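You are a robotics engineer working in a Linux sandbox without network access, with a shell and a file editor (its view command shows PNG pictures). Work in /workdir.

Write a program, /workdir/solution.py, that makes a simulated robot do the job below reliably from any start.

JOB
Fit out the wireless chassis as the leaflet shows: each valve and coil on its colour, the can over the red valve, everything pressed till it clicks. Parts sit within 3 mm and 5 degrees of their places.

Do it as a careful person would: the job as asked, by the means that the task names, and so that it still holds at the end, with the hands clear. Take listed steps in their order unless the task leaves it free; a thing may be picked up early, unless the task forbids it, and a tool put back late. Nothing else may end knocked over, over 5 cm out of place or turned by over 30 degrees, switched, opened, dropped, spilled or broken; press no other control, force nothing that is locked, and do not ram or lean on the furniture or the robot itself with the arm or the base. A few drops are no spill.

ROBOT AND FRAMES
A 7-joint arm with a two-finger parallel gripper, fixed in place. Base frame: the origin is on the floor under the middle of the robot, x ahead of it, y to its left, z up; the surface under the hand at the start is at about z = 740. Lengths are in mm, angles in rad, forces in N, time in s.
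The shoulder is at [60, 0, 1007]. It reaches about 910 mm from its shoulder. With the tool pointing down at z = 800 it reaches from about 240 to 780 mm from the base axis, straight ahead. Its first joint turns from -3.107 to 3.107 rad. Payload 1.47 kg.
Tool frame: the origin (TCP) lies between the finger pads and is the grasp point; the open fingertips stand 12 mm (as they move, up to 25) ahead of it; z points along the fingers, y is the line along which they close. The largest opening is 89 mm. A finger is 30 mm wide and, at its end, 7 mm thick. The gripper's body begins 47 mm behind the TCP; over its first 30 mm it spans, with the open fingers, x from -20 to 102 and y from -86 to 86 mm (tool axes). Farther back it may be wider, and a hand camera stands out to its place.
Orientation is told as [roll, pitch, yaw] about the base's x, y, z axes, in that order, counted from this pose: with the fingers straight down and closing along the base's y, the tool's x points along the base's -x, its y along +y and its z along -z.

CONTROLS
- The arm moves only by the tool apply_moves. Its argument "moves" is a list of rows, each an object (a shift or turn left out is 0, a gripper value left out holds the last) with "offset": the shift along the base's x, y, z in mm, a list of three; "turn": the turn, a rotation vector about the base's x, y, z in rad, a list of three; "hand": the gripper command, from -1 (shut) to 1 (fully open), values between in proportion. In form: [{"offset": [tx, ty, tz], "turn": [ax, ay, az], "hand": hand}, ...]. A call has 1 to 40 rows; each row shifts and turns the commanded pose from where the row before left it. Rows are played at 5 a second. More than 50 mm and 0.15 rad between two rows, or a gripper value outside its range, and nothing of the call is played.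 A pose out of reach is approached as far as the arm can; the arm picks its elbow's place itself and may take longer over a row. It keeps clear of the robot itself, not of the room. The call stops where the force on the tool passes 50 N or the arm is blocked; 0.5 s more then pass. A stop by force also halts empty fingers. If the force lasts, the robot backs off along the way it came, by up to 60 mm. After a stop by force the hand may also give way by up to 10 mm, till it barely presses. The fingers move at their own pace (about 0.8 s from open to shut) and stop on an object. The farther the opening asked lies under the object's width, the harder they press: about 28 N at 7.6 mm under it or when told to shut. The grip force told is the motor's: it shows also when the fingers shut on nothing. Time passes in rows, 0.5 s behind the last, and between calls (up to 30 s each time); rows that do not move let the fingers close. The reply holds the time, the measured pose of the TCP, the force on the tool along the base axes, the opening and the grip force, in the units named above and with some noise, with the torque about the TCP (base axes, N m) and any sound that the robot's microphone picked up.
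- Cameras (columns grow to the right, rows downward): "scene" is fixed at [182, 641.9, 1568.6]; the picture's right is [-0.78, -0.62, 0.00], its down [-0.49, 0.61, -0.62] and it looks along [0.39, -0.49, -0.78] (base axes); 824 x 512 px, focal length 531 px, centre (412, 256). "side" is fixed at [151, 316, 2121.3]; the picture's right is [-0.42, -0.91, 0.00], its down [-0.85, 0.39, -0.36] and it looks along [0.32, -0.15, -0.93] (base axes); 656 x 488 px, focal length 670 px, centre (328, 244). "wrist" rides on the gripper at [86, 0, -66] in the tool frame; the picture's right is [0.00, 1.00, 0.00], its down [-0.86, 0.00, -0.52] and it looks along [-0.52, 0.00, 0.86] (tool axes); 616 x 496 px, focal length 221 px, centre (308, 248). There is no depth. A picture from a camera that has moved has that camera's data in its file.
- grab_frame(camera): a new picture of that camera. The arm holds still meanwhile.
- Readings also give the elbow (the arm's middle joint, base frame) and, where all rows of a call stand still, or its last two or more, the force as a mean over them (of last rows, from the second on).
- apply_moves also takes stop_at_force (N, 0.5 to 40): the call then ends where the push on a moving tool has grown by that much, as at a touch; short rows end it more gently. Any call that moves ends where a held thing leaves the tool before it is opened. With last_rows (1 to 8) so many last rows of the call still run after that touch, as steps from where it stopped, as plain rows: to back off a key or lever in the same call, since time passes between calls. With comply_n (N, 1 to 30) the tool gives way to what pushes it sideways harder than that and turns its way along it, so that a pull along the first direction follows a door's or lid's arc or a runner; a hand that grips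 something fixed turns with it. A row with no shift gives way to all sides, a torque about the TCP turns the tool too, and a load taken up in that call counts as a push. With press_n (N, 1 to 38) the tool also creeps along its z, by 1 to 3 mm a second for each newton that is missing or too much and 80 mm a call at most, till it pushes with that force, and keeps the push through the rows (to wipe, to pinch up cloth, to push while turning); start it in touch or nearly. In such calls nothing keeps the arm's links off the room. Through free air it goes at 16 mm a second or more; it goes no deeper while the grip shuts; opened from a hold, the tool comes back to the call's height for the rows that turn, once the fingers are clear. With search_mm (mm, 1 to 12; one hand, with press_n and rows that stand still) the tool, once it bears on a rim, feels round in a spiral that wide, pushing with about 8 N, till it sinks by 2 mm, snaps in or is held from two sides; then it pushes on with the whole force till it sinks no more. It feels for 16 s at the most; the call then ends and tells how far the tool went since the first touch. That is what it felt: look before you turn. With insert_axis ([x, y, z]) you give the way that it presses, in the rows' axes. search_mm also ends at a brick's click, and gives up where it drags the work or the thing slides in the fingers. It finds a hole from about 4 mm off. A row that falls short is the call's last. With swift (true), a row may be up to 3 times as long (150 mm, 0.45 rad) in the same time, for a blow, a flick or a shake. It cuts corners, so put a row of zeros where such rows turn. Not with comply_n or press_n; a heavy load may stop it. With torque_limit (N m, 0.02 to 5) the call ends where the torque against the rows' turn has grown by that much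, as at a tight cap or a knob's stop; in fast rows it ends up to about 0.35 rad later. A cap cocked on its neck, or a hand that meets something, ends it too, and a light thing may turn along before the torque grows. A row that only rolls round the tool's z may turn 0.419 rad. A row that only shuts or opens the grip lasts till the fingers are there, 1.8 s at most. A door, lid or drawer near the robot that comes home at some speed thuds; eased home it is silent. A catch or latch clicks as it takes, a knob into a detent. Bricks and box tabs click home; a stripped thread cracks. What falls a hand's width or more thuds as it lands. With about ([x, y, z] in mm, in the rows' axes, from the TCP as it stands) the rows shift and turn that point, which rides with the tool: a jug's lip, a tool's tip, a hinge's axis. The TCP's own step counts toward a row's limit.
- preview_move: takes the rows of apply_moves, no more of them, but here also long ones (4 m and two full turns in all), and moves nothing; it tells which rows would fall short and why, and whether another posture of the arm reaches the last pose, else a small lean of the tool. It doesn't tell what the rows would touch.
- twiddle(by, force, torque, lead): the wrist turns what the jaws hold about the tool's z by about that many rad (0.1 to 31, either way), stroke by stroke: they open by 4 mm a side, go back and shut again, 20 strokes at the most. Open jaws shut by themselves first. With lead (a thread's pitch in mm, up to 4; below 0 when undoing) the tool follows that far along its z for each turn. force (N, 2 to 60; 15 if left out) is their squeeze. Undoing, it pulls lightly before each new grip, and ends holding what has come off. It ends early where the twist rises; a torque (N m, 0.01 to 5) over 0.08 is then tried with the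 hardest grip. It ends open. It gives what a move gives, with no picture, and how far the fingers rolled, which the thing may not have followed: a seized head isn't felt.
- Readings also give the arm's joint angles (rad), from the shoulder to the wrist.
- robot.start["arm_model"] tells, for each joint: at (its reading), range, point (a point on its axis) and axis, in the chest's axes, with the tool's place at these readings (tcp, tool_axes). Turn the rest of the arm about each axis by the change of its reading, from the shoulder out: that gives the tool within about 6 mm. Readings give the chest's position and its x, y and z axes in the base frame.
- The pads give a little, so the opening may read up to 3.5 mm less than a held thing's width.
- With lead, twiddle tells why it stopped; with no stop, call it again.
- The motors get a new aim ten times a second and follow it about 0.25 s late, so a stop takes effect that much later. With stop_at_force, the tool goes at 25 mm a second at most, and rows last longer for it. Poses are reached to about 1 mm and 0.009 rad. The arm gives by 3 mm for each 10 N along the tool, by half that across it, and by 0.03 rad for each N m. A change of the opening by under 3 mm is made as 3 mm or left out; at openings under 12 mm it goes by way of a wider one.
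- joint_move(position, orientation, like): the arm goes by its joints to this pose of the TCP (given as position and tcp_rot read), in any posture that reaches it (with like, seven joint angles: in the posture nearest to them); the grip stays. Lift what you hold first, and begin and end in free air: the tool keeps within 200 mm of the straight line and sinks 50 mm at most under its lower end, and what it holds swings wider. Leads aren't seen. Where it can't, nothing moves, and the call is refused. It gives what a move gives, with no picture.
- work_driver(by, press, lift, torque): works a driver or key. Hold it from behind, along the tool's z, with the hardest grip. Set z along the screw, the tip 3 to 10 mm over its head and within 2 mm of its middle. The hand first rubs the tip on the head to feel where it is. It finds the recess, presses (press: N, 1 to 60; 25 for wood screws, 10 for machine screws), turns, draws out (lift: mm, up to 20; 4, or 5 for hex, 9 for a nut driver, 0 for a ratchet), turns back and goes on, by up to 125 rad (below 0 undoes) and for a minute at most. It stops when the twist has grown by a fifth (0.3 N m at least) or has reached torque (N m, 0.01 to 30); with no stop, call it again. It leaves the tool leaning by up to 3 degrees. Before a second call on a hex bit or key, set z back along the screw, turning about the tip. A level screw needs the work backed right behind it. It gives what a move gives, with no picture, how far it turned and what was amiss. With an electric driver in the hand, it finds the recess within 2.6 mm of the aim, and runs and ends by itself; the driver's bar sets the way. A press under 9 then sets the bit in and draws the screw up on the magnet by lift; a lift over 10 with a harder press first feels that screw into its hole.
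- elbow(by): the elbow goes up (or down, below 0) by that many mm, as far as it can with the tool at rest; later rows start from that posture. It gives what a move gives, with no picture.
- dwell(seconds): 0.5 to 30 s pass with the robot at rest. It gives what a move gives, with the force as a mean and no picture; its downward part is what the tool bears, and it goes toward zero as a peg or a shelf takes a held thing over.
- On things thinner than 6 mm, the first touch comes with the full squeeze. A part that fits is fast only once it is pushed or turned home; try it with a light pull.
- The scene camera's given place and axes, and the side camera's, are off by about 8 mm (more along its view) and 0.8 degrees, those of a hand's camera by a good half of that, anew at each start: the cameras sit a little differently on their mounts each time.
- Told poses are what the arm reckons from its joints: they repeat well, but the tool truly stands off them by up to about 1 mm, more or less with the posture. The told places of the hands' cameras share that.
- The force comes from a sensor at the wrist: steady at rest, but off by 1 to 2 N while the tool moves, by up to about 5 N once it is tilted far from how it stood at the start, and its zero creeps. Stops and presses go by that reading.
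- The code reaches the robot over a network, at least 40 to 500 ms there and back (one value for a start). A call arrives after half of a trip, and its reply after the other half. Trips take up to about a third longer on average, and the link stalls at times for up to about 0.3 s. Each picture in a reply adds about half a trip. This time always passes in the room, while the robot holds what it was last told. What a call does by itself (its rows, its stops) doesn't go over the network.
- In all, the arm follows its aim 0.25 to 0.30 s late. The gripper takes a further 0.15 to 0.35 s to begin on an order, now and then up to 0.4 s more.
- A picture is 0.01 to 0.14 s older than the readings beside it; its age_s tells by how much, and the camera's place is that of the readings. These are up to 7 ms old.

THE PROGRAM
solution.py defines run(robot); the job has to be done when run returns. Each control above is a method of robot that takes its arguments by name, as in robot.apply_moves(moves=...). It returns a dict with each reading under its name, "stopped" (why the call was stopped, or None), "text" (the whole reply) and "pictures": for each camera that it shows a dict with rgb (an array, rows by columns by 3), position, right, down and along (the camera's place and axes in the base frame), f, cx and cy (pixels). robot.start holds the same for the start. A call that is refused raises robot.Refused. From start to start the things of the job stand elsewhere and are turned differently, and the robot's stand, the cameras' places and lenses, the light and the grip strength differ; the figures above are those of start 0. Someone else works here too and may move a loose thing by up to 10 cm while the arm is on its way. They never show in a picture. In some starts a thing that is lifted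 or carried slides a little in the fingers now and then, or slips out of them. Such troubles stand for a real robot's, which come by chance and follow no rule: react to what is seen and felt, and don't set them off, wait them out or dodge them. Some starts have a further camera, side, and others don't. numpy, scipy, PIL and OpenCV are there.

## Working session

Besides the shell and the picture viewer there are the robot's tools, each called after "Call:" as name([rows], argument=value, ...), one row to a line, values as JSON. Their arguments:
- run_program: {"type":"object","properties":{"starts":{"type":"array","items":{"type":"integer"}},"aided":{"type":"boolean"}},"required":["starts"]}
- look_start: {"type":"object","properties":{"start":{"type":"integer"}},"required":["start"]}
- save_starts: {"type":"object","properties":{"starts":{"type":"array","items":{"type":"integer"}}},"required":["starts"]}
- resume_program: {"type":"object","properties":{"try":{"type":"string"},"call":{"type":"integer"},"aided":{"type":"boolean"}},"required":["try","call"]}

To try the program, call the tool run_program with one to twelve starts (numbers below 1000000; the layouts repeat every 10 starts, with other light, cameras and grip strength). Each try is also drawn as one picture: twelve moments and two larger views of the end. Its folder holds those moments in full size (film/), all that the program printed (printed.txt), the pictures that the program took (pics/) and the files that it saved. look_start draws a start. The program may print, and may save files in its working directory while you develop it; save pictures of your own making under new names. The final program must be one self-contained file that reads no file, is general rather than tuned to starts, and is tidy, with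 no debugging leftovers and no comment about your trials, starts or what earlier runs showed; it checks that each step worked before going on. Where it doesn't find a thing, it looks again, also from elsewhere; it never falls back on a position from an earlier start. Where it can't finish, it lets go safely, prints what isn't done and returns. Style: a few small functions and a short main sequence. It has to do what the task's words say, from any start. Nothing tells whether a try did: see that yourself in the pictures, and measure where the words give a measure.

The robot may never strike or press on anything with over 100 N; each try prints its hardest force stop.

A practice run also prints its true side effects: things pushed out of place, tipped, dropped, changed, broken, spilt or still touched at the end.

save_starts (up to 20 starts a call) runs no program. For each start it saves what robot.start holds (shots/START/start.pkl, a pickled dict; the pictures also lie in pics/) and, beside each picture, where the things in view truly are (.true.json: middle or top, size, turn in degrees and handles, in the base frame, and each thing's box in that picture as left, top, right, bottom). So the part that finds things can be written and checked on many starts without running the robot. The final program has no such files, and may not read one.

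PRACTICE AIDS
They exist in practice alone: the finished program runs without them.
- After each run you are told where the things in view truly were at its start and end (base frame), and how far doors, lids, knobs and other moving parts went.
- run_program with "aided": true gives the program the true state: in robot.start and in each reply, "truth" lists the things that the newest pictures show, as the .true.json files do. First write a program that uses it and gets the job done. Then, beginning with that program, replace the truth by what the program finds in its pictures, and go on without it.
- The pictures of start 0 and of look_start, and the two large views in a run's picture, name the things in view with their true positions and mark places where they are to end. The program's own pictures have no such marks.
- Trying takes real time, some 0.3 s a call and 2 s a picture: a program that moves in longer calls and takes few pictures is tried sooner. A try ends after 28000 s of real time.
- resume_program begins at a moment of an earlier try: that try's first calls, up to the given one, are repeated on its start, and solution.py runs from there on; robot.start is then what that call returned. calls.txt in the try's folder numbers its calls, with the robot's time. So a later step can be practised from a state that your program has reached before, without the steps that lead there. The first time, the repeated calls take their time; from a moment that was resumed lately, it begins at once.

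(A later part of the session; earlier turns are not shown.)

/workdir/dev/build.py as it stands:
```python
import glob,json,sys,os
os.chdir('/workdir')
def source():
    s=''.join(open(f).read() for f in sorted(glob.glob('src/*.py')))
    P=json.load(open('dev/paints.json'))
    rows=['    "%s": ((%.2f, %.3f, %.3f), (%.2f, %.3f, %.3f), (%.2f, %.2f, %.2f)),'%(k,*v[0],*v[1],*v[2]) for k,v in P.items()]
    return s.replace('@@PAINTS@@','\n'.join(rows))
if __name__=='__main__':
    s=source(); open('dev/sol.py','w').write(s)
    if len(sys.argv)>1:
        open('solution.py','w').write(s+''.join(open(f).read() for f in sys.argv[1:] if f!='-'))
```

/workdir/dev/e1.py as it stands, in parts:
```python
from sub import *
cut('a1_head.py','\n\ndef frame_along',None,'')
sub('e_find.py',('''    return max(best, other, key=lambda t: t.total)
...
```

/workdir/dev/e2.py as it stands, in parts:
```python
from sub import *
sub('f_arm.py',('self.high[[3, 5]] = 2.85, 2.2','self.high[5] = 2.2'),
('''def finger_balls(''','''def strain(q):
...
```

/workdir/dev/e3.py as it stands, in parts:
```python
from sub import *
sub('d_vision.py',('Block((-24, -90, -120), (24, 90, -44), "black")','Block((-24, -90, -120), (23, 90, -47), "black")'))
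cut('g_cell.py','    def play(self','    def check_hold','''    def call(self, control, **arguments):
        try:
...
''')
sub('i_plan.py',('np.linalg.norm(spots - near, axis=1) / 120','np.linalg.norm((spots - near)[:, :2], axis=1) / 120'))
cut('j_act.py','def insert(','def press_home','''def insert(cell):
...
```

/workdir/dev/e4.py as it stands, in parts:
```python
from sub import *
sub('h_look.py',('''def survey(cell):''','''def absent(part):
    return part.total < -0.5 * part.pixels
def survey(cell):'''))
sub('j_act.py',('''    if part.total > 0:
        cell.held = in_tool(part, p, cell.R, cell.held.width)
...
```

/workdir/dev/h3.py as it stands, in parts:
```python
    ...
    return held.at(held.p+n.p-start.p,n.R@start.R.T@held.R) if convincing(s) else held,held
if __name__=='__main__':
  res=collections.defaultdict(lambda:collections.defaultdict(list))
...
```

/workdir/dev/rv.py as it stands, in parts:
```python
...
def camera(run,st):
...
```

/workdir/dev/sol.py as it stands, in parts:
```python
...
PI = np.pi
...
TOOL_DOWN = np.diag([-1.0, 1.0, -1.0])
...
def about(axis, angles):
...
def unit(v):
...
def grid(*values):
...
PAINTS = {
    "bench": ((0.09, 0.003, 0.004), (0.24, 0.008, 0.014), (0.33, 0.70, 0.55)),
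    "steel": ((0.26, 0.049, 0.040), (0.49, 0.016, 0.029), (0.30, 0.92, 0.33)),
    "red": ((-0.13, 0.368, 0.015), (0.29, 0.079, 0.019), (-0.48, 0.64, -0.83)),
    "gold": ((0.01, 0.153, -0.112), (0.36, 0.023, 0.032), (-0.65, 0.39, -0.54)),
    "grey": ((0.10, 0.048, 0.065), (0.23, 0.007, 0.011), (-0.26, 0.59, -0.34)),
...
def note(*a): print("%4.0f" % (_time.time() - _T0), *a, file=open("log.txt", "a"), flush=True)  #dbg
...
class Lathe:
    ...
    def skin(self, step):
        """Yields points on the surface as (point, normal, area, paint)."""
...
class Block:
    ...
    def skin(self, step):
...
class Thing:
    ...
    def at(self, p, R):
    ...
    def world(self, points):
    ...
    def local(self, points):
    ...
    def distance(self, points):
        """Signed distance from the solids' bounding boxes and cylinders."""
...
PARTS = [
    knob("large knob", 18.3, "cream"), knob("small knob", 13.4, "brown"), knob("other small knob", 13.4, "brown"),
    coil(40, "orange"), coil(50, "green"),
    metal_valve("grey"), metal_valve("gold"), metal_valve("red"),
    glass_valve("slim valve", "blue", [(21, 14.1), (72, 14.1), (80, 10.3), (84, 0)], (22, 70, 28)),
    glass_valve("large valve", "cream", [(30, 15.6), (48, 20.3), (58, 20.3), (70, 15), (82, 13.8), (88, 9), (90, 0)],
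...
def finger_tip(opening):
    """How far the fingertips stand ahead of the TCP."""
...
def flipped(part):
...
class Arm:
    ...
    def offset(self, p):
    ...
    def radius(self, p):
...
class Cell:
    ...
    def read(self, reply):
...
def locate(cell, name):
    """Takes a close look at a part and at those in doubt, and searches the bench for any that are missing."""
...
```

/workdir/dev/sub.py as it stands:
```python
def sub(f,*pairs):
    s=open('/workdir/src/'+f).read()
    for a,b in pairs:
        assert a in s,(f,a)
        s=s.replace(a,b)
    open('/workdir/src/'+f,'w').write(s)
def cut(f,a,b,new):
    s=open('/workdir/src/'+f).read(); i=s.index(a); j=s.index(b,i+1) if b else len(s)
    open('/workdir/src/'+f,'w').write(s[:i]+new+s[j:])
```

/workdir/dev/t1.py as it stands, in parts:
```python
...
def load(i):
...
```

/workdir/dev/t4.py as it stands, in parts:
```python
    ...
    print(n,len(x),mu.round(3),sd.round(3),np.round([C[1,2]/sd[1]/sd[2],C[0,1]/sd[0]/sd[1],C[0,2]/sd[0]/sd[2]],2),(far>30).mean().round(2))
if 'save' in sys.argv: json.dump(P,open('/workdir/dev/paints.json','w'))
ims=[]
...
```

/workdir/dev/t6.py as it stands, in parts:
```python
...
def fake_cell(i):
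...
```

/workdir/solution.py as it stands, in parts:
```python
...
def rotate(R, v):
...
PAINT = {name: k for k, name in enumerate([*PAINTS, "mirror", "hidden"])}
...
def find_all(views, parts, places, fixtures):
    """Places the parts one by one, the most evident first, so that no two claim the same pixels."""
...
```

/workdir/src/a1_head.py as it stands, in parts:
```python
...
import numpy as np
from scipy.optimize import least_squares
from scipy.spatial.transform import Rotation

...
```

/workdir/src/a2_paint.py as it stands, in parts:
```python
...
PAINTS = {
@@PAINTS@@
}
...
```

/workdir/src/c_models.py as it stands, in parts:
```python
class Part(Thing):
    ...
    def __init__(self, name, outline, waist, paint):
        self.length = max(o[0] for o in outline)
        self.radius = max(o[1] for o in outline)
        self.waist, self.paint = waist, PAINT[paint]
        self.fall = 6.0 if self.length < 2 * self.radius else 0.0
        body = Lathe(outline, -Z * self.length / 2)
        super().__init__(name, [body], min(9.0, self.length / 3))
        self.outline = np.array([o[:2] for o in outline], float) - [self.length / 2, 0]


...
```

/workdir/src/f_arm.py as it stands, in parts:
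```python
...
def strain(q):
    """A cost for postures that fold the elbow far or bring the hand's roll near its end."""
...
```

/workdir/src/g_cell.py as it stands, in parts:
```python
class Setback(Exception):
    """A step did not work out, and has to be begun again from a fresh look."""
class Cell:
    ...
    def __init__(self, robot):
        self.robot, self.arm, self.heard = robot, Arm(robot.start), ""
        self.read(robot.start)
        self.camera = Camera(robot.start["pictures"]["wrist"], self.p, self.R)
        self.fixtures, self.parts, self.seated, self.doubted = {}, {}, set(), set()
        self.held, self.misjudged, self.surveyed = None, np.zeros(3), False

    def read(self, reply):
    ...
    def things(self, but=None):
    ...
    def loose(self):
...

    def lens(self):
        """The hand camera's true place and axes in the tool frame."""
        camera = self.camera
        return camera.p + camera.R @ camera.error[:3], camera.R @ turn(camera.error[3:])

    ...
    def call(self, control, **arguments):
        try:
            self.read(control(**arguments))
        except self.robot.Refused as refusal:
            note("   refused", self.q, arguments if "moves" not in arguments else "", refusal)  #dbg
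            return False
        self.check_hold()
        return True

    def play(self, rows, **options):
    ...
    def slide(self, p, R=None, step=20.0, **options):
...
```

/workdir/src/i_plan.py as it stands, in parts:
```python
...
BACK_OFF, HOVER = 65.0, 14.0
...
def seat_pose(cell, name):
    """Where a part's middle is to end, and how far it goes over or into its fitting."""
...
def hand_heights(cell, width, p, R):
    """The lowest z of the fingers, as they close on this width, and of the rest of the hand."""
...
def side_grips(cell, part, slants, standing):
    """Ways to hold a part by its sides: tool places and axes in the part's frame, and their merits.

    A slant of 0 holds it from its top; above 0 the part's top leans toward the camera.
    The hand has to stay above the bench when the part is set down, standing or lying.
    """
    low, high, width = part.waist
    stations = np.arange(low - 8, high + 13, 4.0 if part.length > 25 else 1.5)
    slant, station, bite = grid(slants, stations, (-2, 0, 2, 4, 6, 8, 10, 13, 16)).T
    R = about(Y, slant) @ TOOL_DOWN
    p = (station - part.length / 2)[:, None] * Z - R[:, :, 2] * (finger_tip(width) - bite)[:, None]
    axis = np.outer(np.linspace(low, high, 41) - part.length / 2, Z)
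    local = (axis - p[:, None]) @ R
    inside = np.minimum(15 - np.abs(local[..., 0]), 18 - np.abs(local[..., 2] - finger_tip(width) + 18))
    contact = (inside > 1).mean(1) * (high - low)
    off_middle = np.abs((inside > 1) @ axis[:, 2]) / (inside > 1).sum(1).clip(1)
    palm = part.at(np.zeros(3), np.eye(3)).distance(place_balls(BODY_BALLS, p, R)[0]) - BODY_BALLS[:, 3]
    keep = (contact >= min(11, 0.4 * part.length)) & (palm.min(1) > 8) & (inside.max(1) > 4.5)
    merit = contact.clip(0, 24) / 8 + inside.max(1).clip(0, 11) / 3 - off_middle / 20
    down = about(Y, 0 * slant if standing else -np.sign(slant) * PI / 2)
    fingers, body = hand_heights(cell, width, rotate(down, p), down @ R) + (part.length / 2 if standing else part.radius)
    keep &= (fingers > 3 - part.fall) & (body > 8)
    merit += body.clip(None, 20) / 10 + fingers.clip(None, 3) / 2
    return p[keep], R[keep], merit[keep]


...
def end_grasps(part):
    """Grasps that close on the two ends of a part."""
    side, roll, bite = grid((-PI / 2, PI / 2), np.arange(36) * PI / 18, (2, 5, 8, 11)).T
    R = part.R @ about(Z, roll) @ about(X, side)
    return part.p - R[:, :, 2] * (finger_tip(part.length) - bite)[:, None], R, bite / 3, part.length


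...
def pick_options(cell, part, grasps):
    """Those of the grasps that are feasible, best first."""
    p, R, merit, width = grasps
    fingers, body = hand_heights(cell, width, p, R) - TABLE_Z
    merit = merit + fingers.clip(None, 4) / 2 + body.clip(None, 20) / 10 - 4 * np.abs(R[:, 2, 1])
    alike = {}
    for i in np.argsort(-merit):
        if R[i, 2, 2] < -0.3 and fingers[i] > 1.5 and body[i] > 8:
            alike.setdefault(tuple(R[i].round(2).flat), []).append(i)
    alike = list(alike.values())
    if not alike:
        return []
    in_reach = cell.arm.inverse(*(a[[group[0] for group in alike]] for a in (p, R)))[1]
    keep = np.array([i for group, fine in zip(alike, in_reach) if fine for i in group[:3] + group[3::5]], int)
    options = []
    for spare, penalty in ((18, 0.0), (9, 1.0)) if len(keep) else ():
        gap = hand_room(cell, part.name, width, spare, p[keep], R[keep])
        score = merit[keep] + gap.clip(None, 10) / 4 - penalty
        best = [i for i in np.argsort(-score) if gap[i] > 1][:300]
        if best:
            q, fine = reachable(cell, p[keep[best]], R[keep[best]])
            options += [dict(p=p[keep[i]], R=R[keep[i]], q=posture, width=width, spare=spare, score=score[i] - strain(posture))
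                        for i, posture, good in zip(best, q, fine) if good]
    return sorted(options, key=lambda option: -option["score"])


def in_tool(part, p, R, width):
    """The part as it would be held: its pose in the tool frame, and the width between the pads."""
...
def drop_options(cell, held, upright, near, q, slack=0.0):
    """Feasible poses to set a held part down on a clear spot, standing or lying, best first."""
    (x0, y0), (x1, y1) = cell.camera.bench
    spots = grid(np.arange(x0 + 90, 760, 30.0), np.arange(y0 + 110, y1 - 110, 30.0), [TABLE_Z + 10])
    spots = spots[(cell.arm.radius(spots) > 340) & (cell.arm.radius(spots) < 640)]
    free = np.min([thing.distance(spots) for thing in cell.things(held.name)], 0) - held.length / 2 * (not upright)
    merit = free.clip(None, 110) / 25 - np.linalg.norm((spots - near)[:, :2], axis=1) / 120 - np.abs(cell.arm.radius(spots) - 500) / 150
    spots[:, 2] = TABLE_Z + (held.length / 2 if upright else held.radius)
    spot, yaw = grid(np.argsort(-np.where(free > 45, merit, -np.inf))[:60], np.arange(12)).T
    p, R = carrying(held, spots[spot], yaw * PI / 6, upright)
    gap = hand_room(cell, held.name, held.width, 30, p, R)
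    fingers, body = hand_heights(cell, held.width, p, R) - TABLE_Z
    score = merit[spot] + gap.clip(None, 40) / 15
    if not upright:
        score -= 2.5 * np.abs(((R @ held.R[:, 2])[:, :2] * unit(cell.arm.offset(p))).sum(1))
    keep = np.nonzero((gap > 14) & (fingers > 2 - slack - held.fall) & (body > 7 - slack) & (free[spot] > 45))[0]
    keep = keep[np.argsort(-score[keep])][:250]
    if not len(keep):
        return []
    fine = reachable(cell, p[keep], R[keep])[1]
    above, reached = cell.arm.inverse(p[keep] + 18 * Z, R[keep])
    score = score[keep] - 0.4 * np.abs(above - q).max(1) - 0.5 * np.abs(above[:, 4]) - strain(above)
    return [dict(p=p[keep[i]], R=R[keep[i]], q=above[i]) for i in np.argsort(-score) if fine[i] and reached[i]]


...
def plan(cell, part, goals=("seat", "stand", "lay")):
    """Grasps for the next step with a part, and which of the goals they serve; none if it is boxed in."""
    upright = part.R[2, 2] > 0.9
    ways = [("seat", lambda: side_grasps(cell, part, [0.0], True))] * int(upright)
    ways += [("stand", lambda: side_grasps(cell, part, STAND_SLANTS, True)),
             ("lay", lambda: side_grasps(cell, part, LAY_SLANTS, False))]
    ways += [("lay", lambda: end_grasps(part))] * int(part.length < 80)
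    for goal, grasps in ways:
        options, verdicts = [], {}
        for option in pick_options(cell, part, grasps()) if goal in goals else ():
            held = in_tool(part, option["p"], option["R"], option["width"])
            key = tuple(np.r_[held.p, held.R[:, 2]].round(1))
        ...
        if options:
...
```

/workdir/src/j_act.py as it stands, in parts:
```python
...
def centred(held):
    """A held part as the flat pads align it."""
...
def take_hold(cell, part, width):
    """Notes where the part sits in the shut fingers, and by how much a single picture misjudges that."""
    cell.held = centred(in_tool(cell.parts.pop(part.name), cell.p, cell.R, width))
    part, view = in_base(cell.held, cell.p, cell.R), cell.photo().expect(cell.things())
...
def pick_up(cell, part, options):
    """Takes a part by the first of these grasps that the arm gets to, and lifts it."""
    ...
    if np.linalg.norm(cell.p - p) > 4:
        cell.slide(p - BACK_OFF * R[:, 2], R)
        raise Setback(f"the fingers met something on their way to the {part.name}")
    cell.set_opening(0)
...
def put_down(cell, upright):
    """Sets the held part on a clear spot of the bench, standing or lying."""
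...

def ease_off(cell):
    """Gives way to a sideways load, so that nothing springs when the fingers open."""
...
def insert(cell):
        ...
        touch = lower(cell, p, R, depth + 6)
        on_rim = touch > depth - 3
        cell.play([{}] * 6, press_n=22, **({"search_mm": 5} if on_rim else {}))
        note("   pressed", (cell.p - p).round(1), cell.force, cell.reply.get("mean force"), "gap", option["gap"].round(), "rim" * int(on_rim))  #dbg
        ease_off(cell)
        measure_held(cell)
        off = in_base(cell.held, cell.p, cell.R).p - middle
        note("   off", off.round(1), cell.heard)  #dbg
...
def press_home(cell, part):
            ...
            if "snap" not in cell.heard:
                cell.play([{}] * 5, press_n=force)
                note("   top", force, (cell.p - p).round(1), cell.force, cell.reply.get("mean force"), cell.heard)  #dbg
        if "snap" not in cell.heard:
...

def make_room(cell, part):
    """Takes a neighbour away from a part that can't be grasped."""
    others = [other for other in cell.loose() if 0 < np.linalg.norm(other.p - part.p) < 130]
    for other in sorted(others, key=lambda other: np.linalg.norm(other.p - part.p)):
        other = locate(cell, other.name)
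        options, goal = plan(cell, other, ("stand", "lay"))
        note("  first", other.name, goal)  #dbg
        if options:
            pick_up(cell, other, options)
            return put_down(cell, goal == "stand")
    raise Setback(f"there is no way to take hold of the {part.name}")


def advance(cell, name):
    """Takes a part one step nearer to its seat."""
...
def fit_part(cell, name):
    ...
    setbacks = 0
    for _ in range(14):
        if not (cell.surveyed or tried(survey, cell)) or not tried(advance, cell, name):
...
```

```bash
cd /workdir; python3 dev/build.py -; grep -c _stressed solution.py; f() { grep -v 'flip\|shade\|reply\|elbow\|misjudged\|closed\|  held\|low path\|survey\|touched\|slid' runs/014_start$1/log.txt | awk -v a=$2 -v b=$3 '$1>=a && $1<=b' | sed 's/  */ /g; s/ q [-0-9.]* px.*| / /' | cut -c1-110; }; f 41 0 2000 | grep 'large knob\|slip at' | head -75
```

```text
0
 172 look24 large knob [711.3 195.7 750. ] tilt 0 az 0 err [ 0.3 -0.3 -0. ] tilt 0
 172 large knob seat
 188 slip at [616. 144. 848.] stress
 188 SETBACK the large knob slipped out of the fingers
 219 look24 large knob [675.1 170.2 750. ] tilt 180 az -90 err [ 0.1 -0.8 0. ] tilt 180
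 225 large knob lay
 239 slip at [672. 182. 786.] 0.0
 239 SETBACK the large knob slipped out of the fingers
 269 look24 large knob [699.6 177.9 750. ] tilt 180 az -90 err [ 0.6 -0.1 0. ] tilt 180
 271 large knob lay
 295 in hand large knob [349.8 480. 776.4] tilt 90 az 150 err [-0.2 0. 0.4] tilt 90
 309 look24 large knob [349.7 479.2 758.8] tilt 89 az 150 err [0.7 0.2 0.8] tilt 90
 310 large knob stand
 331 in hand large knob [318.9 481.8 767.7] tilt 0 az 60 err [-0.1 0.8 -0.3] tilt 1
 345 look24 large knob [320. 479.5 750. ] tilt 0 az 0 err [0. 0.5 0. ] tilt 0
 345 large knob seat
 360 slip at [373. 349. 841.] stress
 360 SETBACK the large knob slipped out of the fingers
 386 look24 large knob [388.1 382. 750. ] tilt 180 az -90 err [0.1 1. 0. ] tilt 180
 388 large knob lay
 411 in hand large knob [320.5 480.7 776. ] tilt 90 az 150 err [0.5 0.7 1. ] tilt 90
 424 look24 large knob [321.5 482.6 759.1] tilt 90 az 149 err [0.5 0.6 1.1] tilt 90
 426 large knob stand
 448 in hand large knob [291.1 482.3 766.9] tilt 0 az -133 err [ 1.1 1.3 -0.1] tilt 1
 462 look24 large knob [290.2 479.3 750. ] tilt 0 az 0 err [0.2 0.3 0. ] tilt 0
 463 large knob seat
 480 slip at [370. 314. 841.] stress
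 480 SETBACK the large knob slipped out of the fingers
 582 look24 large knob [227.8 283.1 750. ] tilt 0 az 0 err [-0.2 1.1 0. ] tilt 0
 582 large knob seat
 599 slip at [302. 222. 791.] stress
 599 SETBACK the large knob slipped out of the fingers
 629 look24 large knob [242.8 239.7 750. ] tilt 0 az 0 err [-0.2 0.7 -0. ] tilt 0
 629 large knob seat
 649 slip at [375. 149. 792.] stress
 649 SETBACK the large knob slipped out of the fingers
 678 look24 large knob [360.7 155.9 750. ] tilt 0 az 0 err [-0.3 0.9 0. ] tilt 0
 679 large knob seat
 697 slip at [486. 71. 839.] stress
 697 SETBACK the large knob slipped out of the fingers
 729 look24 large knob [462.2 88.3 802.7] tilt 89 az 143 err [0.2 0.3 0.7] tilt 90
 735 large knob stand
 759 slip at [394. 252. 810.] stress
 759 SETBACK the large knob slipped out of the fingers
 855 look24 large knob [347.2 266.7 750. ] tilt 180 az -90 err [0.2 0.7 0. ] tilt 180
 860 large knob lay
 885 in hand large knob [299.5 441.9 777.1] tilt 90 az -30 err [0.5 0.9 0.1] tilt 90
 897 look24 large knob [297.4 435.3 758.9] tilt 90 az -30 err [0.4 0.3 0.9] tilt 90
 899 large knob stand
 920 in hand large knob [300.3 471.4 767.3] tilt 0 az -110 err [0.3 0.4 0.3] tilt 0
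1947 END ['large knob']
```

```bash
cd /workdir; f() { grep -v 'flip\|shade\|elbow\|misjudged\|closed\|  held\|touched\|slid' runs/014_start$1/log.txt | sed 's/  */ /g' | cut -c1-150; }; f 43 | grep -B6 -A6 'grey valve slipped' | head -20; echo; f 44 | grep -B4 -A5 'other small knob slipped' | head -14; echo; f 40 | grep -B5 -A3 'met something\|did not click' | head -50
```

```text
 934 reply {'out of reach, approached as far as the arm can': 'row 1'}
 939 look24 grey valve [ 474.5 -405.4 764.8] tilt 90 az 115 q 6.2 px 5733 edges 0.79 | err [-2.5 0.6 -0.2] tilt 90
 941 grey valve stand
 948 at grasp [0.2 0.4 0.1] [0.1 0. 0.3] slant 58 spare 18
 952 low path 20 top 27.0
 955 slip at [ 451. -418. 805.] stress
 955 SETBACK the grey valve slipped out of the fingers
 958 reply {'heard': 'thud, thud'}
 972 survey grey valve [932. -42. 779.] tilt 0 az 0 q 0.0 px 0 edges 0.00 | err [-132. 518. 764.] tilt 90
 990 survey grey valve [812. -26. 779.] tilt 0 az 0 q 0.0 px 0 edges 0.00 | err [-252. 534. 764.] tilt 90
1008 survey grey valve [916. 46. 779.] tilt 0 az 0 q 0.0 px 0 edges 0.00 | err [-148. 606. 764.] tilt 90
1008 SETBACK the grey valve is not to be seen
1025 survey grey valve [948. -82. 779.] tilt 0 az 0 q 0.0 px 0 edges 0.00 | err [-116. 478. 764.] tilt 90

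 440 other small knob seat
 446 at grasp [-0.7 0.6 -0.1] [0.1 0.5 0.1] slant 0 spare 18
 449 low path 20 top 74.0
 453 slip at [647. 58. 819.] stress
 453 SETBACK the other small knob slipped out of the fingers
 470 survey other small knob [619.4 49.9 750. ] tilt 180 az -90 q 4.0 px 985 edges 0.63 | err [ 0.4 -0.1 0. ] tilt 180
 477 near {'green coil': (-4.9, 6557)}
 478 look24 other small knob [618.8 50.2 750. ] tilt 180 az -90 q 4.5 px 2083 edges 0.60 | err [-0.2 0.2 0. ] tilt 180
 483 near {'green coil': (-4.6, 4958)}
 483 look24 green coil [727.3 104.8 750.3] tilt 77 az -88 q 2.6 px 4951 edges 0.13 | err [-2.7 -1.2 -4.7] tilt 90

 494 reply stopped in row 11: touch 
 497 top 24 [2.6 0.5 1.9] [-9.9 0.1 24.9] [-7.03, 0.07, 18.47] 
 499 top 38 [2.7 0.5 1.8] [-16.7 -1.1 38. ] [-15.73, -0.72, 35.83] 
 502 reply stopped in row 10: the force on the tool passed its limit at 51 N (the readings are from after the stop) 
 502 top hard [4.3 1.5 2.4] [ 0.8 -0.1 2.2] 
 504 SETBACK the orange coil did not click
 510 look24 orange coil [624.9 36.9 807.3] tilt 0 az 0 q 2.8 px 3387 edges 0.81 | err [-0.1 -1.1 -0.7] tilt 0
 511 orange coil seat
 522 at grasp [ 0.3 -0.5 1.1] [0.2 0.1 0. ] slant 0 spare 18
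--
 973 survey grey valve [ 617.3 -260.5 756.3] tilt 91 az -95 q 6.2 px 5665 edges 0.67 | err [ 0.3 -1.5 1.3] tilt 90
 979 look24 grey valve [ 617.1 -260.5 755.3] tilt 90 az -96 q 6.0 px 5627 edges 0.63 | err [ 0.1 -1.5 0.3] tilt 90
 980 grey valve stand
 986 reply stopped in row 6: touch 
 986 at grasp [-0.3 -0.2 -4.8] [ 0.7 0.3 -0.2] slant 70 spare 9
 987 SETBACK the fingers met something on their way to the grey valve
 994 look24 grey valve [ 617.1 -260.5 755.3] tilt 90 az -95 q 6.0 px 5654 edges 0.72 | err [ 0.1 -1.5 0.3] tilt 90
 995 grey valve stand
1004 reply stopped in row 7: touch 
1004 at grasp [ 0.7 -0.2 -5.3] [ 0.9 0.4 -0.3] slant 70 spare 9
1005 SETBACK the fingers met something on their way to the grey valve
1056 calibrated [-1.856 2.673 8.32 0.003 -0.004 -0.004] [562.3 56.2 739.1] 4765 14
1061 fixtures [ 210. -600. 1070. 700.] [('leaflet', 908, 13, -98), ('loudspeaker', 963, 547, -77), ('rack', 532, -297, 114), ('chassis', 562, 56, -89)
1068 survey can [527.8 422.1 760.9] tilt 91 az -158 q 4.5 px 7263 edges 0.61 | err [ 0.8 0.1 -1.1] tilt 90
```

```bash
cd /workdir; f() { grep -v 'flip\|shade\|elbow\|misjudged\|closed\|  held\|slid\|stopped in row.*touch' runs/014_start$1/log.txt | sed 's/  */ /g' | cut -c1-130; }; f 40 | awk '$1>=470 && $1<=575'; cat runs/01[124]_*/log.txt | grep 'snap' | grep -v 'reply\|SEATED' | awk '{print $2, ($2=="top"?$3:"")}' | sort | uniq -c; grep -h 'top hard' runs/01[124]_*/log.txt | sed 's/  */ /g' | head -20
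```

```text
 477 touched [0.3 0.6 3. ] [ 0.3 -0.2 0.1]
 479 pressed [0.6 0.6 2.7] [-12.2 0.1 21.4] [-10.33, -0.06, 18.54] gap 6.0 
 481 eased [-6.5 -0.5 19. ]
 483 eased [-4.2 -0.3 17.4]
 484 eased [-2.2 -0.1 16.6]
 485 in hand orange coil [625.2 37.2 808.1] tilt 1 az 160 q 3.6 px 6146 edges 0.61 | err [ 0.2 -0.8 1.1] tilt 1
 485 off [0.1 0.5 2.9] 
 494 touched [0.5 0.2 2.2] [0.2 0.1 0.6]
 497 top 24 [2.6 0.5 1.9] [-9.9 0.1 24.9] [-7.03, 0.07, 18.47] 
 499 top 38 [2.7 0.5 1.8] [-16.7 -1.1 38. ] [-15.73, -0.72, 35.83] 
 502 reply stopped in row 10: the force on the tool passed its limit at 51 N (the readings are from after the stop) 
 502 top hard [4.3 1.5 2.4] [ 0.8 -0.1 2.2] 
 504 SETBACK the orange coil did not click
 510 look24 orange coil [624.9 36.9 807.3] tilt 0 az 0 q 2.8 px 3387 edges 0.81 | err [-0.1 -1.1 -0.7] tilt 0
 511 orange coil seat
 522 at grasp [ 0.3 -0.5 1.1] [0.2 0.1 0. ] slant 0 spare 18
 528 low path 3 top 82.0
 528 low path 3 top 82.0
 532 in hand orange coil [624.5 37. 835.1] tilt 0 az 41 q 1.6 px 5810 edges 0.50 | err [ 0.5 -0. -0.9] tilt 0
 532 chassis [-0.9 0.9 0. ] 233 0.31
 541 touched [ 0.1 -0.2 1.9] [ 1. -0.1 0.1]
 544 pressed [ 1.1 -0.3 1.7] [-9.3 -0.4 21.6] [-7.49, -0.37, 18.17] gap 9.0 
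 545 eased [-6.9 -1. 20.4]
 547 eased [-3.2 -0.3 18.4]
 549 eased [-3.2 -0.3 18.4]
 551 in hand orange coil [625.3 37.1 806.6] tilt 1 az -174 q 1.3 px 5843 edges 0.30 | err [ 0.3 -0.9 -0.4] tilt 1
 551 off [ 1.1 -0.3 1.4] 
 561 touched [0.2 0.2 2.6] [0.6 0.1 0.3]
 564 top 24 [1.8 0.9 2. ] [-8. 0.7 23.7] [-7.08, 0.08, 18.33] 
 566 reply {'heard': 'snap'}
 566 top 38 [0.8 0.4 1.1] [-19.4 -0.8 38.7] [-17.77, -0.82, 36.03] snap
 569 SEATED orange coil snap q 2.3 2175
 569 model orange coil [624.2 37.5 805.1] tilt 0 az 0 q 2.3 px 2175 edges 0.30 | err [-0.8 -0.5 -0.9] tilt 0
    153 off 
    101 top 24
     69 top 38
      3 top hard
 770 top hard [ 3.2 -0.4 0.4] [-1.9 0.1 3.3] snap
 502 top hard [4.3 1.5 2.4] [ 0.8 -0.1 2.2] 
 208 top hard [ 1.4 -0.3 1.5] [-2.1 -0.1 3.6] snap
 287 top hard [ 0.6 -0.8 1.5] [-2.4 -0.1 3.8] snap
```

```bash
cd /workdir; grep -h 'top 38' runs/01[124]_*/log.txt | sed 's/  */ /g' | head -30; grep fixtures runs/014_start40/log.txt | cut -c1-200; python3 - <<'E'
import json
for f in ['start0/pics/000_scene.json']:
    pass
import glob
for f in glob.glob('/workdir/shots/10/pics/*scene*.true.json'):
    for t in (lambda j: j if isinstance(j,list) else j.get('things',j))(json.load(open(f))):
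        if 'rack' in str(t): print(t)
E
```

```text
 311 top 38 [ 1.5 -0.4 1. ] [-16.8 -5.9 39. ] [-15.54, -5.36, 36.06] snap
 374 top 38 [ 0.7 -0.1 1. ] [-16.5 0.8 38. ] [-15.59, 0.62, 36.18] snap
 482 top 38 [0.7 0.2 1.3] [-19.7 -0.4 38.4] [-18.53, -0.37, 35.76] snap
 466 top 38 [ 0.5 -0.2 -0. ] [-18. -3.3 40.3] [-15.62, -2.43, 36.92] snap
 263 top 38 [0.8 0.2 0.1] [-17.8 -1. 38.1] [-16.63, -1.11, 35.97] snap
 315 top 38 [ 1.3 0.4 -0.2] [-16.2 -1.1 38.7] [-14.87, -1.59, 36.56] snap
 568 top 38 [0.9 0.6 0.1] [-18.2 -6.7 38.7] [-17.41, -6.31, 36.51] snap
 270 top 38 [-0.6 0.6 0.8] [-20.5 -0.1 37.6] [-19.19, -0.62, 35.27] snap
 475 top 38 [ 1.3 -0.2 0.9] [-15.6 -1.6 37.7] [-15.09, -1.73, 36.18] snap
 308 top 38 [ 0.6 -0.3 0.7] [-16.8 4.1 37.9] [-16.08, 3.9, 36.21] snap
 385 top 38 [0.3 0.5 0.9] [-17.8 2.1 38.1] [-16.63, 1.9, 35.96] snap
 324 top 38 [1.1 0.8 0.4] [-15.2 -0.9 37.5] [-14.56, -0.8, 36.24] snap
 427 top 38 [ 0.7 -0. 0.8] [-17.6 -0.7 38.2] [-16.52, -0.5, 35.88] snap
 396 top 38 [0.7 0. 0.4] [-19.4 4.2 39. ] [-18.13, 3.67, 36.07] snap
 700 top 38 [1.6 0.5 0.3] [-16.7 -3.3 38. ] [-15.89, -3.09, 36.45] snap
 271 top 38 [1. 1. 0.6] [-15.2 -7.1 37.6] [-14.56, -6.85, 35.68] snap
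 336 top 38 [0.7 0.5 0.7] [-19.1 -6.7 38.2] [-17.79, -6.41, 35.6] snap
 282 top 38 [ 1.9 -0.5 0.4] [-14.9 -0.9 37.6] [-14.4, -0.95, 36.21] snap
 557 top 38 [1.8 1. 0.5] [-16.4 -1.4 38.1] [-15.4, -1.19, 36.22] snap
 310 top 38 [ 1.3 -0.4 0.1] [-18. 1.8 37.8] [-17.04, 1.55, 35.76] snap
 435 top 38 [1.2 0.3 0.3] [-19.1 0.4 39.1] [-17.22, 0.35, 35.82] snap
 531 top 38 [1.5 0.7 0.3] [-19.5 -4.8 37.9] [-17.96, -4.44, 35.78] snap
 311 top 38 [1.5 0.3 0.8] [-16.3 -2.6 38.1] [-15.16, -2.5, 35.52] snap
 364 top 38 [1. 0.2 0.7] [-15.8 -1.7 37.9] [-15.32, -2.07, 35.85] snap
 476 top 38 [ 0.7 -0.4 0.8] [-19.8 -1. 37.8] [-18.56, -0.96, 35.05] snap
 716 top 38 [1.1 1.4 0.9] [-14.3 -7.6 38.1] [-14.03, -6.16, 36.65] snap
 231 top 38 [1.3 0. 0. ] [-19.8 -1.6 39.5] [-16.71, -1.17, 36.0] snap
 288 top 38 [2.7 0.5 0.2] [-16.1 2.9 38.9] [-14.33, 2.59, 35.62] snap
 471 top 38 [ 1. -0.6 0.2] [-16.6 -2.1 37.6] [-16.1, -2.2, 36.62] snap
 767 top 38 [ 4.2 -0.3 0.8] [-11.8 3.5 38.7] [-10.9, 3.15, 36.47] 
 104 fixtures [ 210. -620. 1080.  710.] [('leaflet', 911, 25, -95), ('loudspeaker', 964, 535, -75), ('rack', 532, -303, 118), ('chassis', 562, 56, -89)]
1061 fixtures [ 210. -600. 1070.  700.] [('leaflet', 908, 13, -98), ('loudspeaker', 963, 547, -77), ('rack', 532, -297, 114), ('chassis', 562, 56, -89)]
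```

```bash
cd /workdir/dev; export OMP_NUM_THREADS=1 OPENBLAS_NUM_THREADS=1; python3 - <<'E'
from sub import *
sub('i_plan.py',
('''    slant, station, bite = grid(slants, stations, (-2, 0, 2, 4, 6, 8, 10, 13, 16)).T
    R = about(Y, slant) @ TOOL_DOWN
    p = (station - part.length / 2)[:, None] * Z - R[:, :, 2] * (finger_tip(width) - bite)[:, None]
''','''    holds = grid(slants, stations, (-2, 0, 2, 4, 6, 8, 10, 13, 16), (0, -7, 7))
    slant, station, bite, aside = holds[(holds[:, 0] == 0) | (holds[:, 3] == 0)].T
    R = about(Y, slant) @ TOOL_DOWN
    p = np.outer(station - part.length / 2, Z) + np.outer(aside, X) - R[:, :, 2] * (finger_tip(width) - bite)[:, None]
'''),
('''- off_middle / 20
''','''- off_middle / 20 - np.abs(aside) / 3
'''),
('''    side, roll, bite = grid((-PI / 2, PI / 2), np.arange(36) * PI / 18, (2, 5, 8, 11)).T
    R = part.R @ about(Z, roll) @ about(X, side)
    return part.p - R[:, :, 2] * (finger_tip(part.length) - bite)[:, None], R, bite / 3, part.length
''','''    side, roll, bite, aside = grid((-PI / 2, PI / 2), np.arange(36) * PI / 18, (2, 5, 8, 11), (0, -7, 7)).T
    R = part.R @ about(Z, roll) @ about(X, side)
    p = part.p + R[:, :, 0] * aside[:, None] - R[:, :, 2] * (finger_tip(part.length) - bite)[:, None]
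    return p, R, (bite - np.abs(aside)) / 3, part.length
'''),
('''    alike = {}
    for i in np.argsort(-merit):
        if R[i, 2, 2] < -0.3 and fingers[i] > 1.5 and body[i] > 8:
            alike.setdefault(tuple(R[i].round(2).flat), []).append(i)
''','''    for place, axes in cell.blocked:
        merit -= 4 * (np.linalg.norm(p - place, axis=1) < 25) * (np.einsum("ijk,jk->i", R, axes) > 2.9)
    alike = {}
    for i in np.argsort(-merit):
        if R[i, 2, 2] < -0.3 and fingers[i] > 1.5 and body[i] > 8:
            alike.setdefault(tuple(R[i].round(2).flat), []).append(i)
'''),
('''    ways += [("lay", lambda: end_grasps(part))] * int(part.length < 80)
''','''    ways += [("lay", lambda: end_grasps(part))] * int(part.length < 80)
'''))
sub('g_cell.py',
('''        self.held, self.misjudged, self.surveyed = None, np.zeros(3), False
''','''        self.held, self.misjudged, self.surveyed, self.blocked = None, np.zeros(3), False, []
'''),
('''    def lens(self):''','''    def neighbours(self, part):
        """The other loose parts close to this one, the nearest first."""
        apart = {other.name: np.linalg.norm(other.p - part.p) for other in self.loose() if other.name != part.name}
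        return [name for name in sorted(apart, key=apart.get) if apart[name] < 130]

    def lens(self):'''))
sub('j_act.py',
('''        cell.slide(p - BACK_OFF * R[:, 2], R)
        raise Setback(f"the fingers met''','''        cell.blocked.append((p, R))
        cell.doubted.update(cell.neighbours(part))
        cell.slide(p - BACK_OFF * R[:, 2], R)
        raise Setback(f"the fingers met'''),
('''def ease_off(cell):''','''def press(cell, force):
    """Presses straight down; the arm yields outward under the load, so it is drawn in meanwhile."""
    inward = -0.15 * (force - cell.force[2]) * unit(cell.arm.offset(cell.p))
    cell.play([{"offset": [*(inward / 4).tolist(), 0.0]}] * 4 + [{}] * 3, press_n=force)


def ease_off(cell):'''),
('''        on_rim = touch > depth - 3
        cell.play([{}] * 6, press_n=22, **({"search_mm": 5} if on_rim else {}))
''','''        on_rim = touch > depth - 3
        if on_rim:
            cell.play([{}] * 6, press_n=22, search_mm=5)
        else:
            press(cell, 22)
'''),
('''                cell.play([{}] * 5, press_n=force)
''','''                press(cell, force)
'''),
('''    for _ in range(14):''','''    for _ in range(24):'''))
cut('j_act.py','def make_room(','def advance(','''def make_room(cell, part):
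    """Helps with a part that can't be grasped: moves it elsewhere though it is upside down, or else a neighbour."""
    others = (locate(cell, name) for name in cell.neighbours(part))
    for other in itertools.chain([part], others):
        other = flipped(other) if other.R[2, 2] < -0.9 else other
        options, goal = plan(cell, other, ("stand", "lay"))
        note("  first", other.name, goal)  #dbg
        if options:
            pick_up(cell, other, options)
            return put_down(cell, goal == "stand")
    raise Setback(f"there is no way to take hold of the {part.name}")


''')
sub('j_act.py',('cell.held = centred(in_tool(cell.parts.pop(part.name), cell.p, cell.R, width))','''del cell.parts[part.name]
    cell.held = centred(in_tool(part, cell.p, cell.R, width))'''))
E
cd ..; python3 dev/build.py -; cd dev; cat > k10.py <<'E'
from t6 import *
rng=np.random.default_rng(int(sys.argv[1])); bad=0; N=int(sys.argv[2]); t0=time.time()
for n in range(N):
    i=10+rng.integers(10); cell=fake_cell(i); cell.opening=89; cell.blocked=[]; ch=cell.fixtures['chassis']
    k=rng.integers(8); P=PARTS[k]
    for o in PARTS[:k]: cell.parts[o.name]=o.at(seat_pose(cell,o.name)[0],np.eye(3)); cell.seated.add(o.name)
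    while True:
        mode=rng.choice(['lie','lie','up','down'] if 'valve' not in P.name else ['lie']); az=rng.random()*7 if rng.random()<.5 else rng.integers(4)*PI/2+rng.normal()*.1
        R={'lie':ch.R@about(Z,az)@about(Y,PI/2),'up':np.eye(3),'down':about(X,PI)}[mode]
        part=P.at(ch.world([rng.uniform(-210,210),rng.uniform(-150,150),(P.radius if mode=='lie' else P.length/2)]),R)
        pts=part.world(part.skin[0]); g=ch.distance(pts).min()
        if 0<g<8 and min(t.distance(pts).min() for t in cell.things(P.name))>0: break
    cell.parts[P.name]=part
    goal=plan(cell,part)[1]
    if not goal and mode=='down': goal=plan(cell,flipped(part),('stand','lay'))[1]; goal=goal and 'flip'
    if not goal:
        nb=cell.neighbours(part)
        for x in nb: del cell.parts[x]
        goal=nb and plan(cell,part)[1] and 'nb'
    if not goal: bad+=1; print(i,P.name,mode,ch.local(part.p)[:2].round(),'az',int(np.degrees(az))%180,f'r{cell.arm.radius(part.p):.0f} gap {g:.0f}',flush=True)
print('bad',bad,'of',N,time.time()-t0)
E
(python3 k10.py 1 60 > /tmp/a.txt &  python3 k10.py 2 60 > /tmp/b.txt; wait); cat /tmp/a.txt /tmp/b.txt
```

```text
14 gold valve lie [126. 117.] az 30 r517 gap 1
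11 grey valve lie [  93. -117.] az 29 r334 gap 1
bad 2 of 60 108.46605110168457
12 grey valve lie [179.  24.] az 106 r660 gap 7
19 red valve lie [174. -41.] az 104 r496 gap 3
14 red valve lie [-181.   49.] az 62 r209 gap 6
bad 3 of 60 99.34108901023865
```

```bash
cd /workdir; cat > dev/build.py <<'E'
import glob,json,sys,os,re
os.chdir('/workdir')
def source():
    s=''.join(open(f).read() for f in sorted(glob.glob('src/*.py')))
    P=json.load(open('dev/paints.json'))
    rows=['    "%s": ((%.2f, %.3f, %.3f), (%.2f, %.3f, %.3f), (%.2f, %.2f, %.2f)),'%(k,*v[0],*v[1],*v[2]) for k,v in P.items()]
    return s.replace('@@PAINTS@@','\n'.join(rows))
def stripped(s):
    s=''.join(l for l in s.splitlines(True) if not l.rstrip().endswith('#dbg'))
    s=re.sub(r'\n+(# -{20,} \w+)\n+',r'\n\n\n\1\n\n',s)
    return re.sub(r'\n{4,}','\n\n\n',s)
if __name__=='__main__':
    s=source(); open('dev/sol.py','w').write(s)
    if sys.argv[1:]==['final']: open('solution.py','w').write(stripped(s))
    elif len(sys.argv)>1:
        open('solution.py','w').write(s+''.join(open(f).read() for f in sys.argv[1:] if f!='-'))
E
python3 dev/build.py final; wc solution.py; grep -n "note(\|report(\|dump(\|truth\|pickle\|open(" solution.py; python3 -m pyflakes solution.py 2>&1 | head; python3 - <<'E'
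import ast,builtins,re
s=open('/workdir/solution.py').read(); t=ast.parse(s)
defs=set(); 
for n in ast.walk(t):
    if isinstance(n,(ast.FunctionDef,ast.ClassDef)): defs.add(n.name)
    elif isinstance(n,ast.Name) and isinstance(n.ctx,ast.Store): defs.add(n.id)
    elif isinstance(n,ast.arg): defs.add(n.arg)
    elif isinstance(n,ast.alias): defs.add(n.asname or n.name)
    elif isinstance(n,ast.ExceptHandler) and n.name: defs.add(n.name)
loads={n.id for n in ast.walk(t) if isinstance(n,ast.Name) and isinstance(n.ctx,ast.Load)}
attrs={n.attr for n in ast.walk(t) if isinstance(n,ast.Attribute) and isinstance(n.ctx,ast.Load)}
st={n.attr for n in ast.walk(t) if isinstance(n,ast.Attribute) and isinstance(n.ctx,ast.Store)}
print('undefined',loads-defs-set(dir(builtins))); print('unused',defs-loads-attrs); print('attrs never read',st-attrs)
for f in ast.walk(t):
    if isinstance(f,ast.FunctionDef):
        a={n.id for n in ast.walk(f) if isinstance(n,ast.Name) and isinstance(n.ctx,ast.Store)}|{n.arg for n in ast.walk(f) if isinstance(n,ast.arg)}
        b={n.id for n in ast.walk(f) if isinstance(n,ast.Name) and isinstance(n.ctx,ast.Load)}
        if a-b-{'_','self'}: print(f.name,a-b)
print('long lines',sum(len(l)>120 for l in s.splitlines()),max(map(len,s.splitlines())))
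E
```

```text
 1554  9450 72827 solution.py
python3.13: No module named pyflakes
undefined set()
unused {'_', 'least_squares', 'refusal', 'run'}
attrs never read {'outline'}
drop_options {'x1'}
long lines 10 136
```

```bash
cd /workdir/dev; python3 - <<'E'
from sub import *
sub('a1_head.py',('from scipy.optimize import least_squares\n',''))
sub('g_cell.py',('''        except self.robot.Refused as refusal:
            note("   refused", self.q, arguments if "moves" not in arguments else "", refusal)  #dbg
''','''        except self.robot.Refused:
            note("   refused", self.q, str(__import__("sys").exc_info()[1])[:60])  #dbg
'''))
sub('b_shapes.py',('''        self.outline = np.array([o[:2] for o in outline], float) - [self.length / 2, 0]
''','')) if 'self.outline' in open('../src/b_shapes.py').read() else sub('c_models.py',('''        self.outline = np.array([o[:2] for o in outline], float) - [self.length / 2, 0]
''',''))
sub('i_plan.py',('''    (x0, y0), (x1, y1) = cell.camera.bench
    spots =''','''    (x0, y0), (_, y1) = cell.camera.bench
    spots ='''))
E
cd ..; python3 dev/build.py final; awk 'length>120 {print FNR": "$0}' solution.py
```

```text
260:         outlines = [(0, 19.1), (0.8, 19.1, paint), (0.8, 5.4, paint)], [(0.8, 5.4), (18.4, 5.4, "brass"), (18.4, 0, "brass")]
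455:     wide = [tag[tuple(np.round(pixel + s * normal).astype(int).T[::-1])] == tag[side] for s, side in ((-1.8, a), (1.8, b))]
692:     one += [(0, w + y, tip - z, r) for y, z, r in ((7, 16, 8), (7, 28, 8), (8, 39, 11), (15, 49, 14), (28, 60, 13), (38, 72, 13))]
739:         self.p, self.R = np.array(reply["position"], float), Rotation.from_euler("xyz", reply["tcp_rot"]).as_matrix() @ TOOL_DOWN
973:     chassis = fit(views, chassis, (20, 20, 1, 0, 0, 0.1), (14, 10, 7, 5, 3, 2, 2), camera_spread=(10, 10, 10, 0.02, 0.02, 0.02))
996:     found = find_all(views, [part for part in PARTS if part.name not in cell.parts], places, list(cell.fixtures.values()))
1001:     return part.total > part.pixels > 150 and part.agreed > (0.28 if part.paint == PAINT["glass"] else 0.36) * part.sought
1137:     fingers, body = hand_heights(cell, width, rotate(down, p), down @ R) + (part.length / 2 if standing else part.radius)
1193:             options += [dict(p=p[keep[i]], R=R[keep[i]], q=posture, width=width, spare=spare, score=score[i] - strain(posture))
1223:     merit = free.clip(None, 110) / 25 - np.linalg.norm((spots - near)[:, :2], axis=1) / 120 - np.abs(cell.arm.radius(spots) - 500) / 150
```

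```bash
cd /workdir/dev; python3 - <<'E'
from sub import *
sub('c_models.py',('''        outlines = [(0, 19.1), (0.8, 19.1, paint), (0.8, 5.4, paint)], [(0.8, 5.4), (18.4, 5.4, "brass"), (18.4, 0, "brass")]
''','''        outlines = ([(0, 19.1), (0.8, 19.1, paint), (0.8, 5.4, paint)],
                    [(0.8, 5.4), (18.4, 5.4, "brass"), (18.4, 0, "brass")])
'''))
sub('d_vision.py',('''    wide = [tag[tuple(np.round(pixel + s * normal).astype(int).T[::-1])] == tag[side] for s, side in ((-1.8, a), (1.8, b))]
''','''    wide = [tag[tuple(np.round(pixel + s * normal).astype(int).T[::-1])] == tag[side]
            for s, side in ((-1.8, a), (1.8, b))]
'''))
sub('f_arm.py',('''    one += [(0, w + y, tip - z, r) for y, z, r in ((7, 16, 8), (7, 28, 8), (8, 39, 11), (15, 49, 14), (28, 60, 13), (38, 72, 13))]
''','''    links = (7, 16, 8), (7, 28, 8), (8, 39, 11), (15, 49, 14), (28, 60, 13), (38, 72, 13)
    one += [(0, w + y, tip - z, r) for y, z, r in links]
'''))
sub('g_cell.py',('''        self.p, self.R = np.array(reply["position"], float), Rotation.from_euler("xyz", reply["tcp_rot"]).as_matrix() @ TOOL_DOWN
''','''        self.p = np.array(reply["position"], float)
        self.R = Rotation.from_euler("xyz", reply["tcp_rot"]).as_matrix() @ TOOL_DOWN
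'''))
sub('h_look.py',('''(14, 10, 7, 5, 3, 2, 2), camera_spread=(10''','''(14, 10, 7, 5, 3, 2, 2),
                  camera_spread=(10'''),
('''    found = find_all(views, [part for part in PARTS if part.name not in cell.parts], places, list(cell.fixtures.values()))
''','''    missing = [part for part in PARTS if part.name not in cell.parts]
    found = find_all(views, missing, places, list(cell.fixtures.values()))
'''),
('''    return part.total > part.pixels > 150 and part.agreed > (0.28 if part.paint == PAINT["glass"] else 0.36) * part.sought
''','''    share = 0.28 if part.paint == PAINT["glass"] else 0.36
    return part.total > part.pixels > 150 and part.agreed > share * part.sought
'''))
sub('i_plan.py',('''    fingers, body = hand_heights(cell, width, rotate(down, p), down @ R) + (part.length / 2 if standing else part.radius)
''','''    middle = part.length / 2 if standing else part.radius
    fingers, body = hand_heights(cell, width, rotate(down, p), down @ R) + middle
'''),
('''            options += [dict(p=p[keep[i]], R=R[keep[i]], q=posture, width=width, spare=spare, score=score[i] - strain(posture))
                        for i, posture, good in zip(best, q, fine) if good]
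''','''            options += [dict(p=p[keep[i]], R=R[keep[i]], q=q[k], width=width, spare=spare, score=score[i] - strain(q[k]))
                        for k, i in enumerate(best) if fine[k]]
'''.replace('q=q[k], width=width, spare=spare, score=score[i] - strain(q[k]))\n                        for','q=q[k], width=width, spare=spare,\n                             score=score[i] - strain(q[k])) for')),
('''    merit = free.clip(None, 110) / 25 - np.linalg.norm((spots - near)[:, :2], axis=1) / 120 - np.abs(cell.arm.radius(spots) - 500) / 150
''','''    merit = free.clip(None, 110) / 25 - np.linalg.norm((spots - near)[:, :2], axis=1) / 120
    merit -= np.abs(cell.arm.radius(spots) - 500) / 150
'''))
E
cd ..; python3 dev/build.py final; awk 'length>120 {print FNR": "$0}' solution.py; python3 -c "import solution"; cd dev; export OMP_NUM_THREADS=1; python3 t6.py 13 | cut -c1-400
```

```text
13: large kn seat 0 w37 s15.2 sp18 1s | small kn seat 0 w27 s15.2 sp18 1s | other sm seat 0 w27 s15.2 sp18 1s | orange c stand 70 w30 s13.6 sp18 1s | green co lay -80 w30 s16.0 sp18 1s | grey val stand -35 w30 s14.5 sp18 1s | gold val stand 66 w30 s16.0 sp18 1s | red valv stand 58 w30 s15.9 sp18 1s | slim val stand 66 w28 s15.8 sp18 1s | large va stand 70 w41 s14.2 sp18 1s | can lay 150 w44 s15.9 
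```

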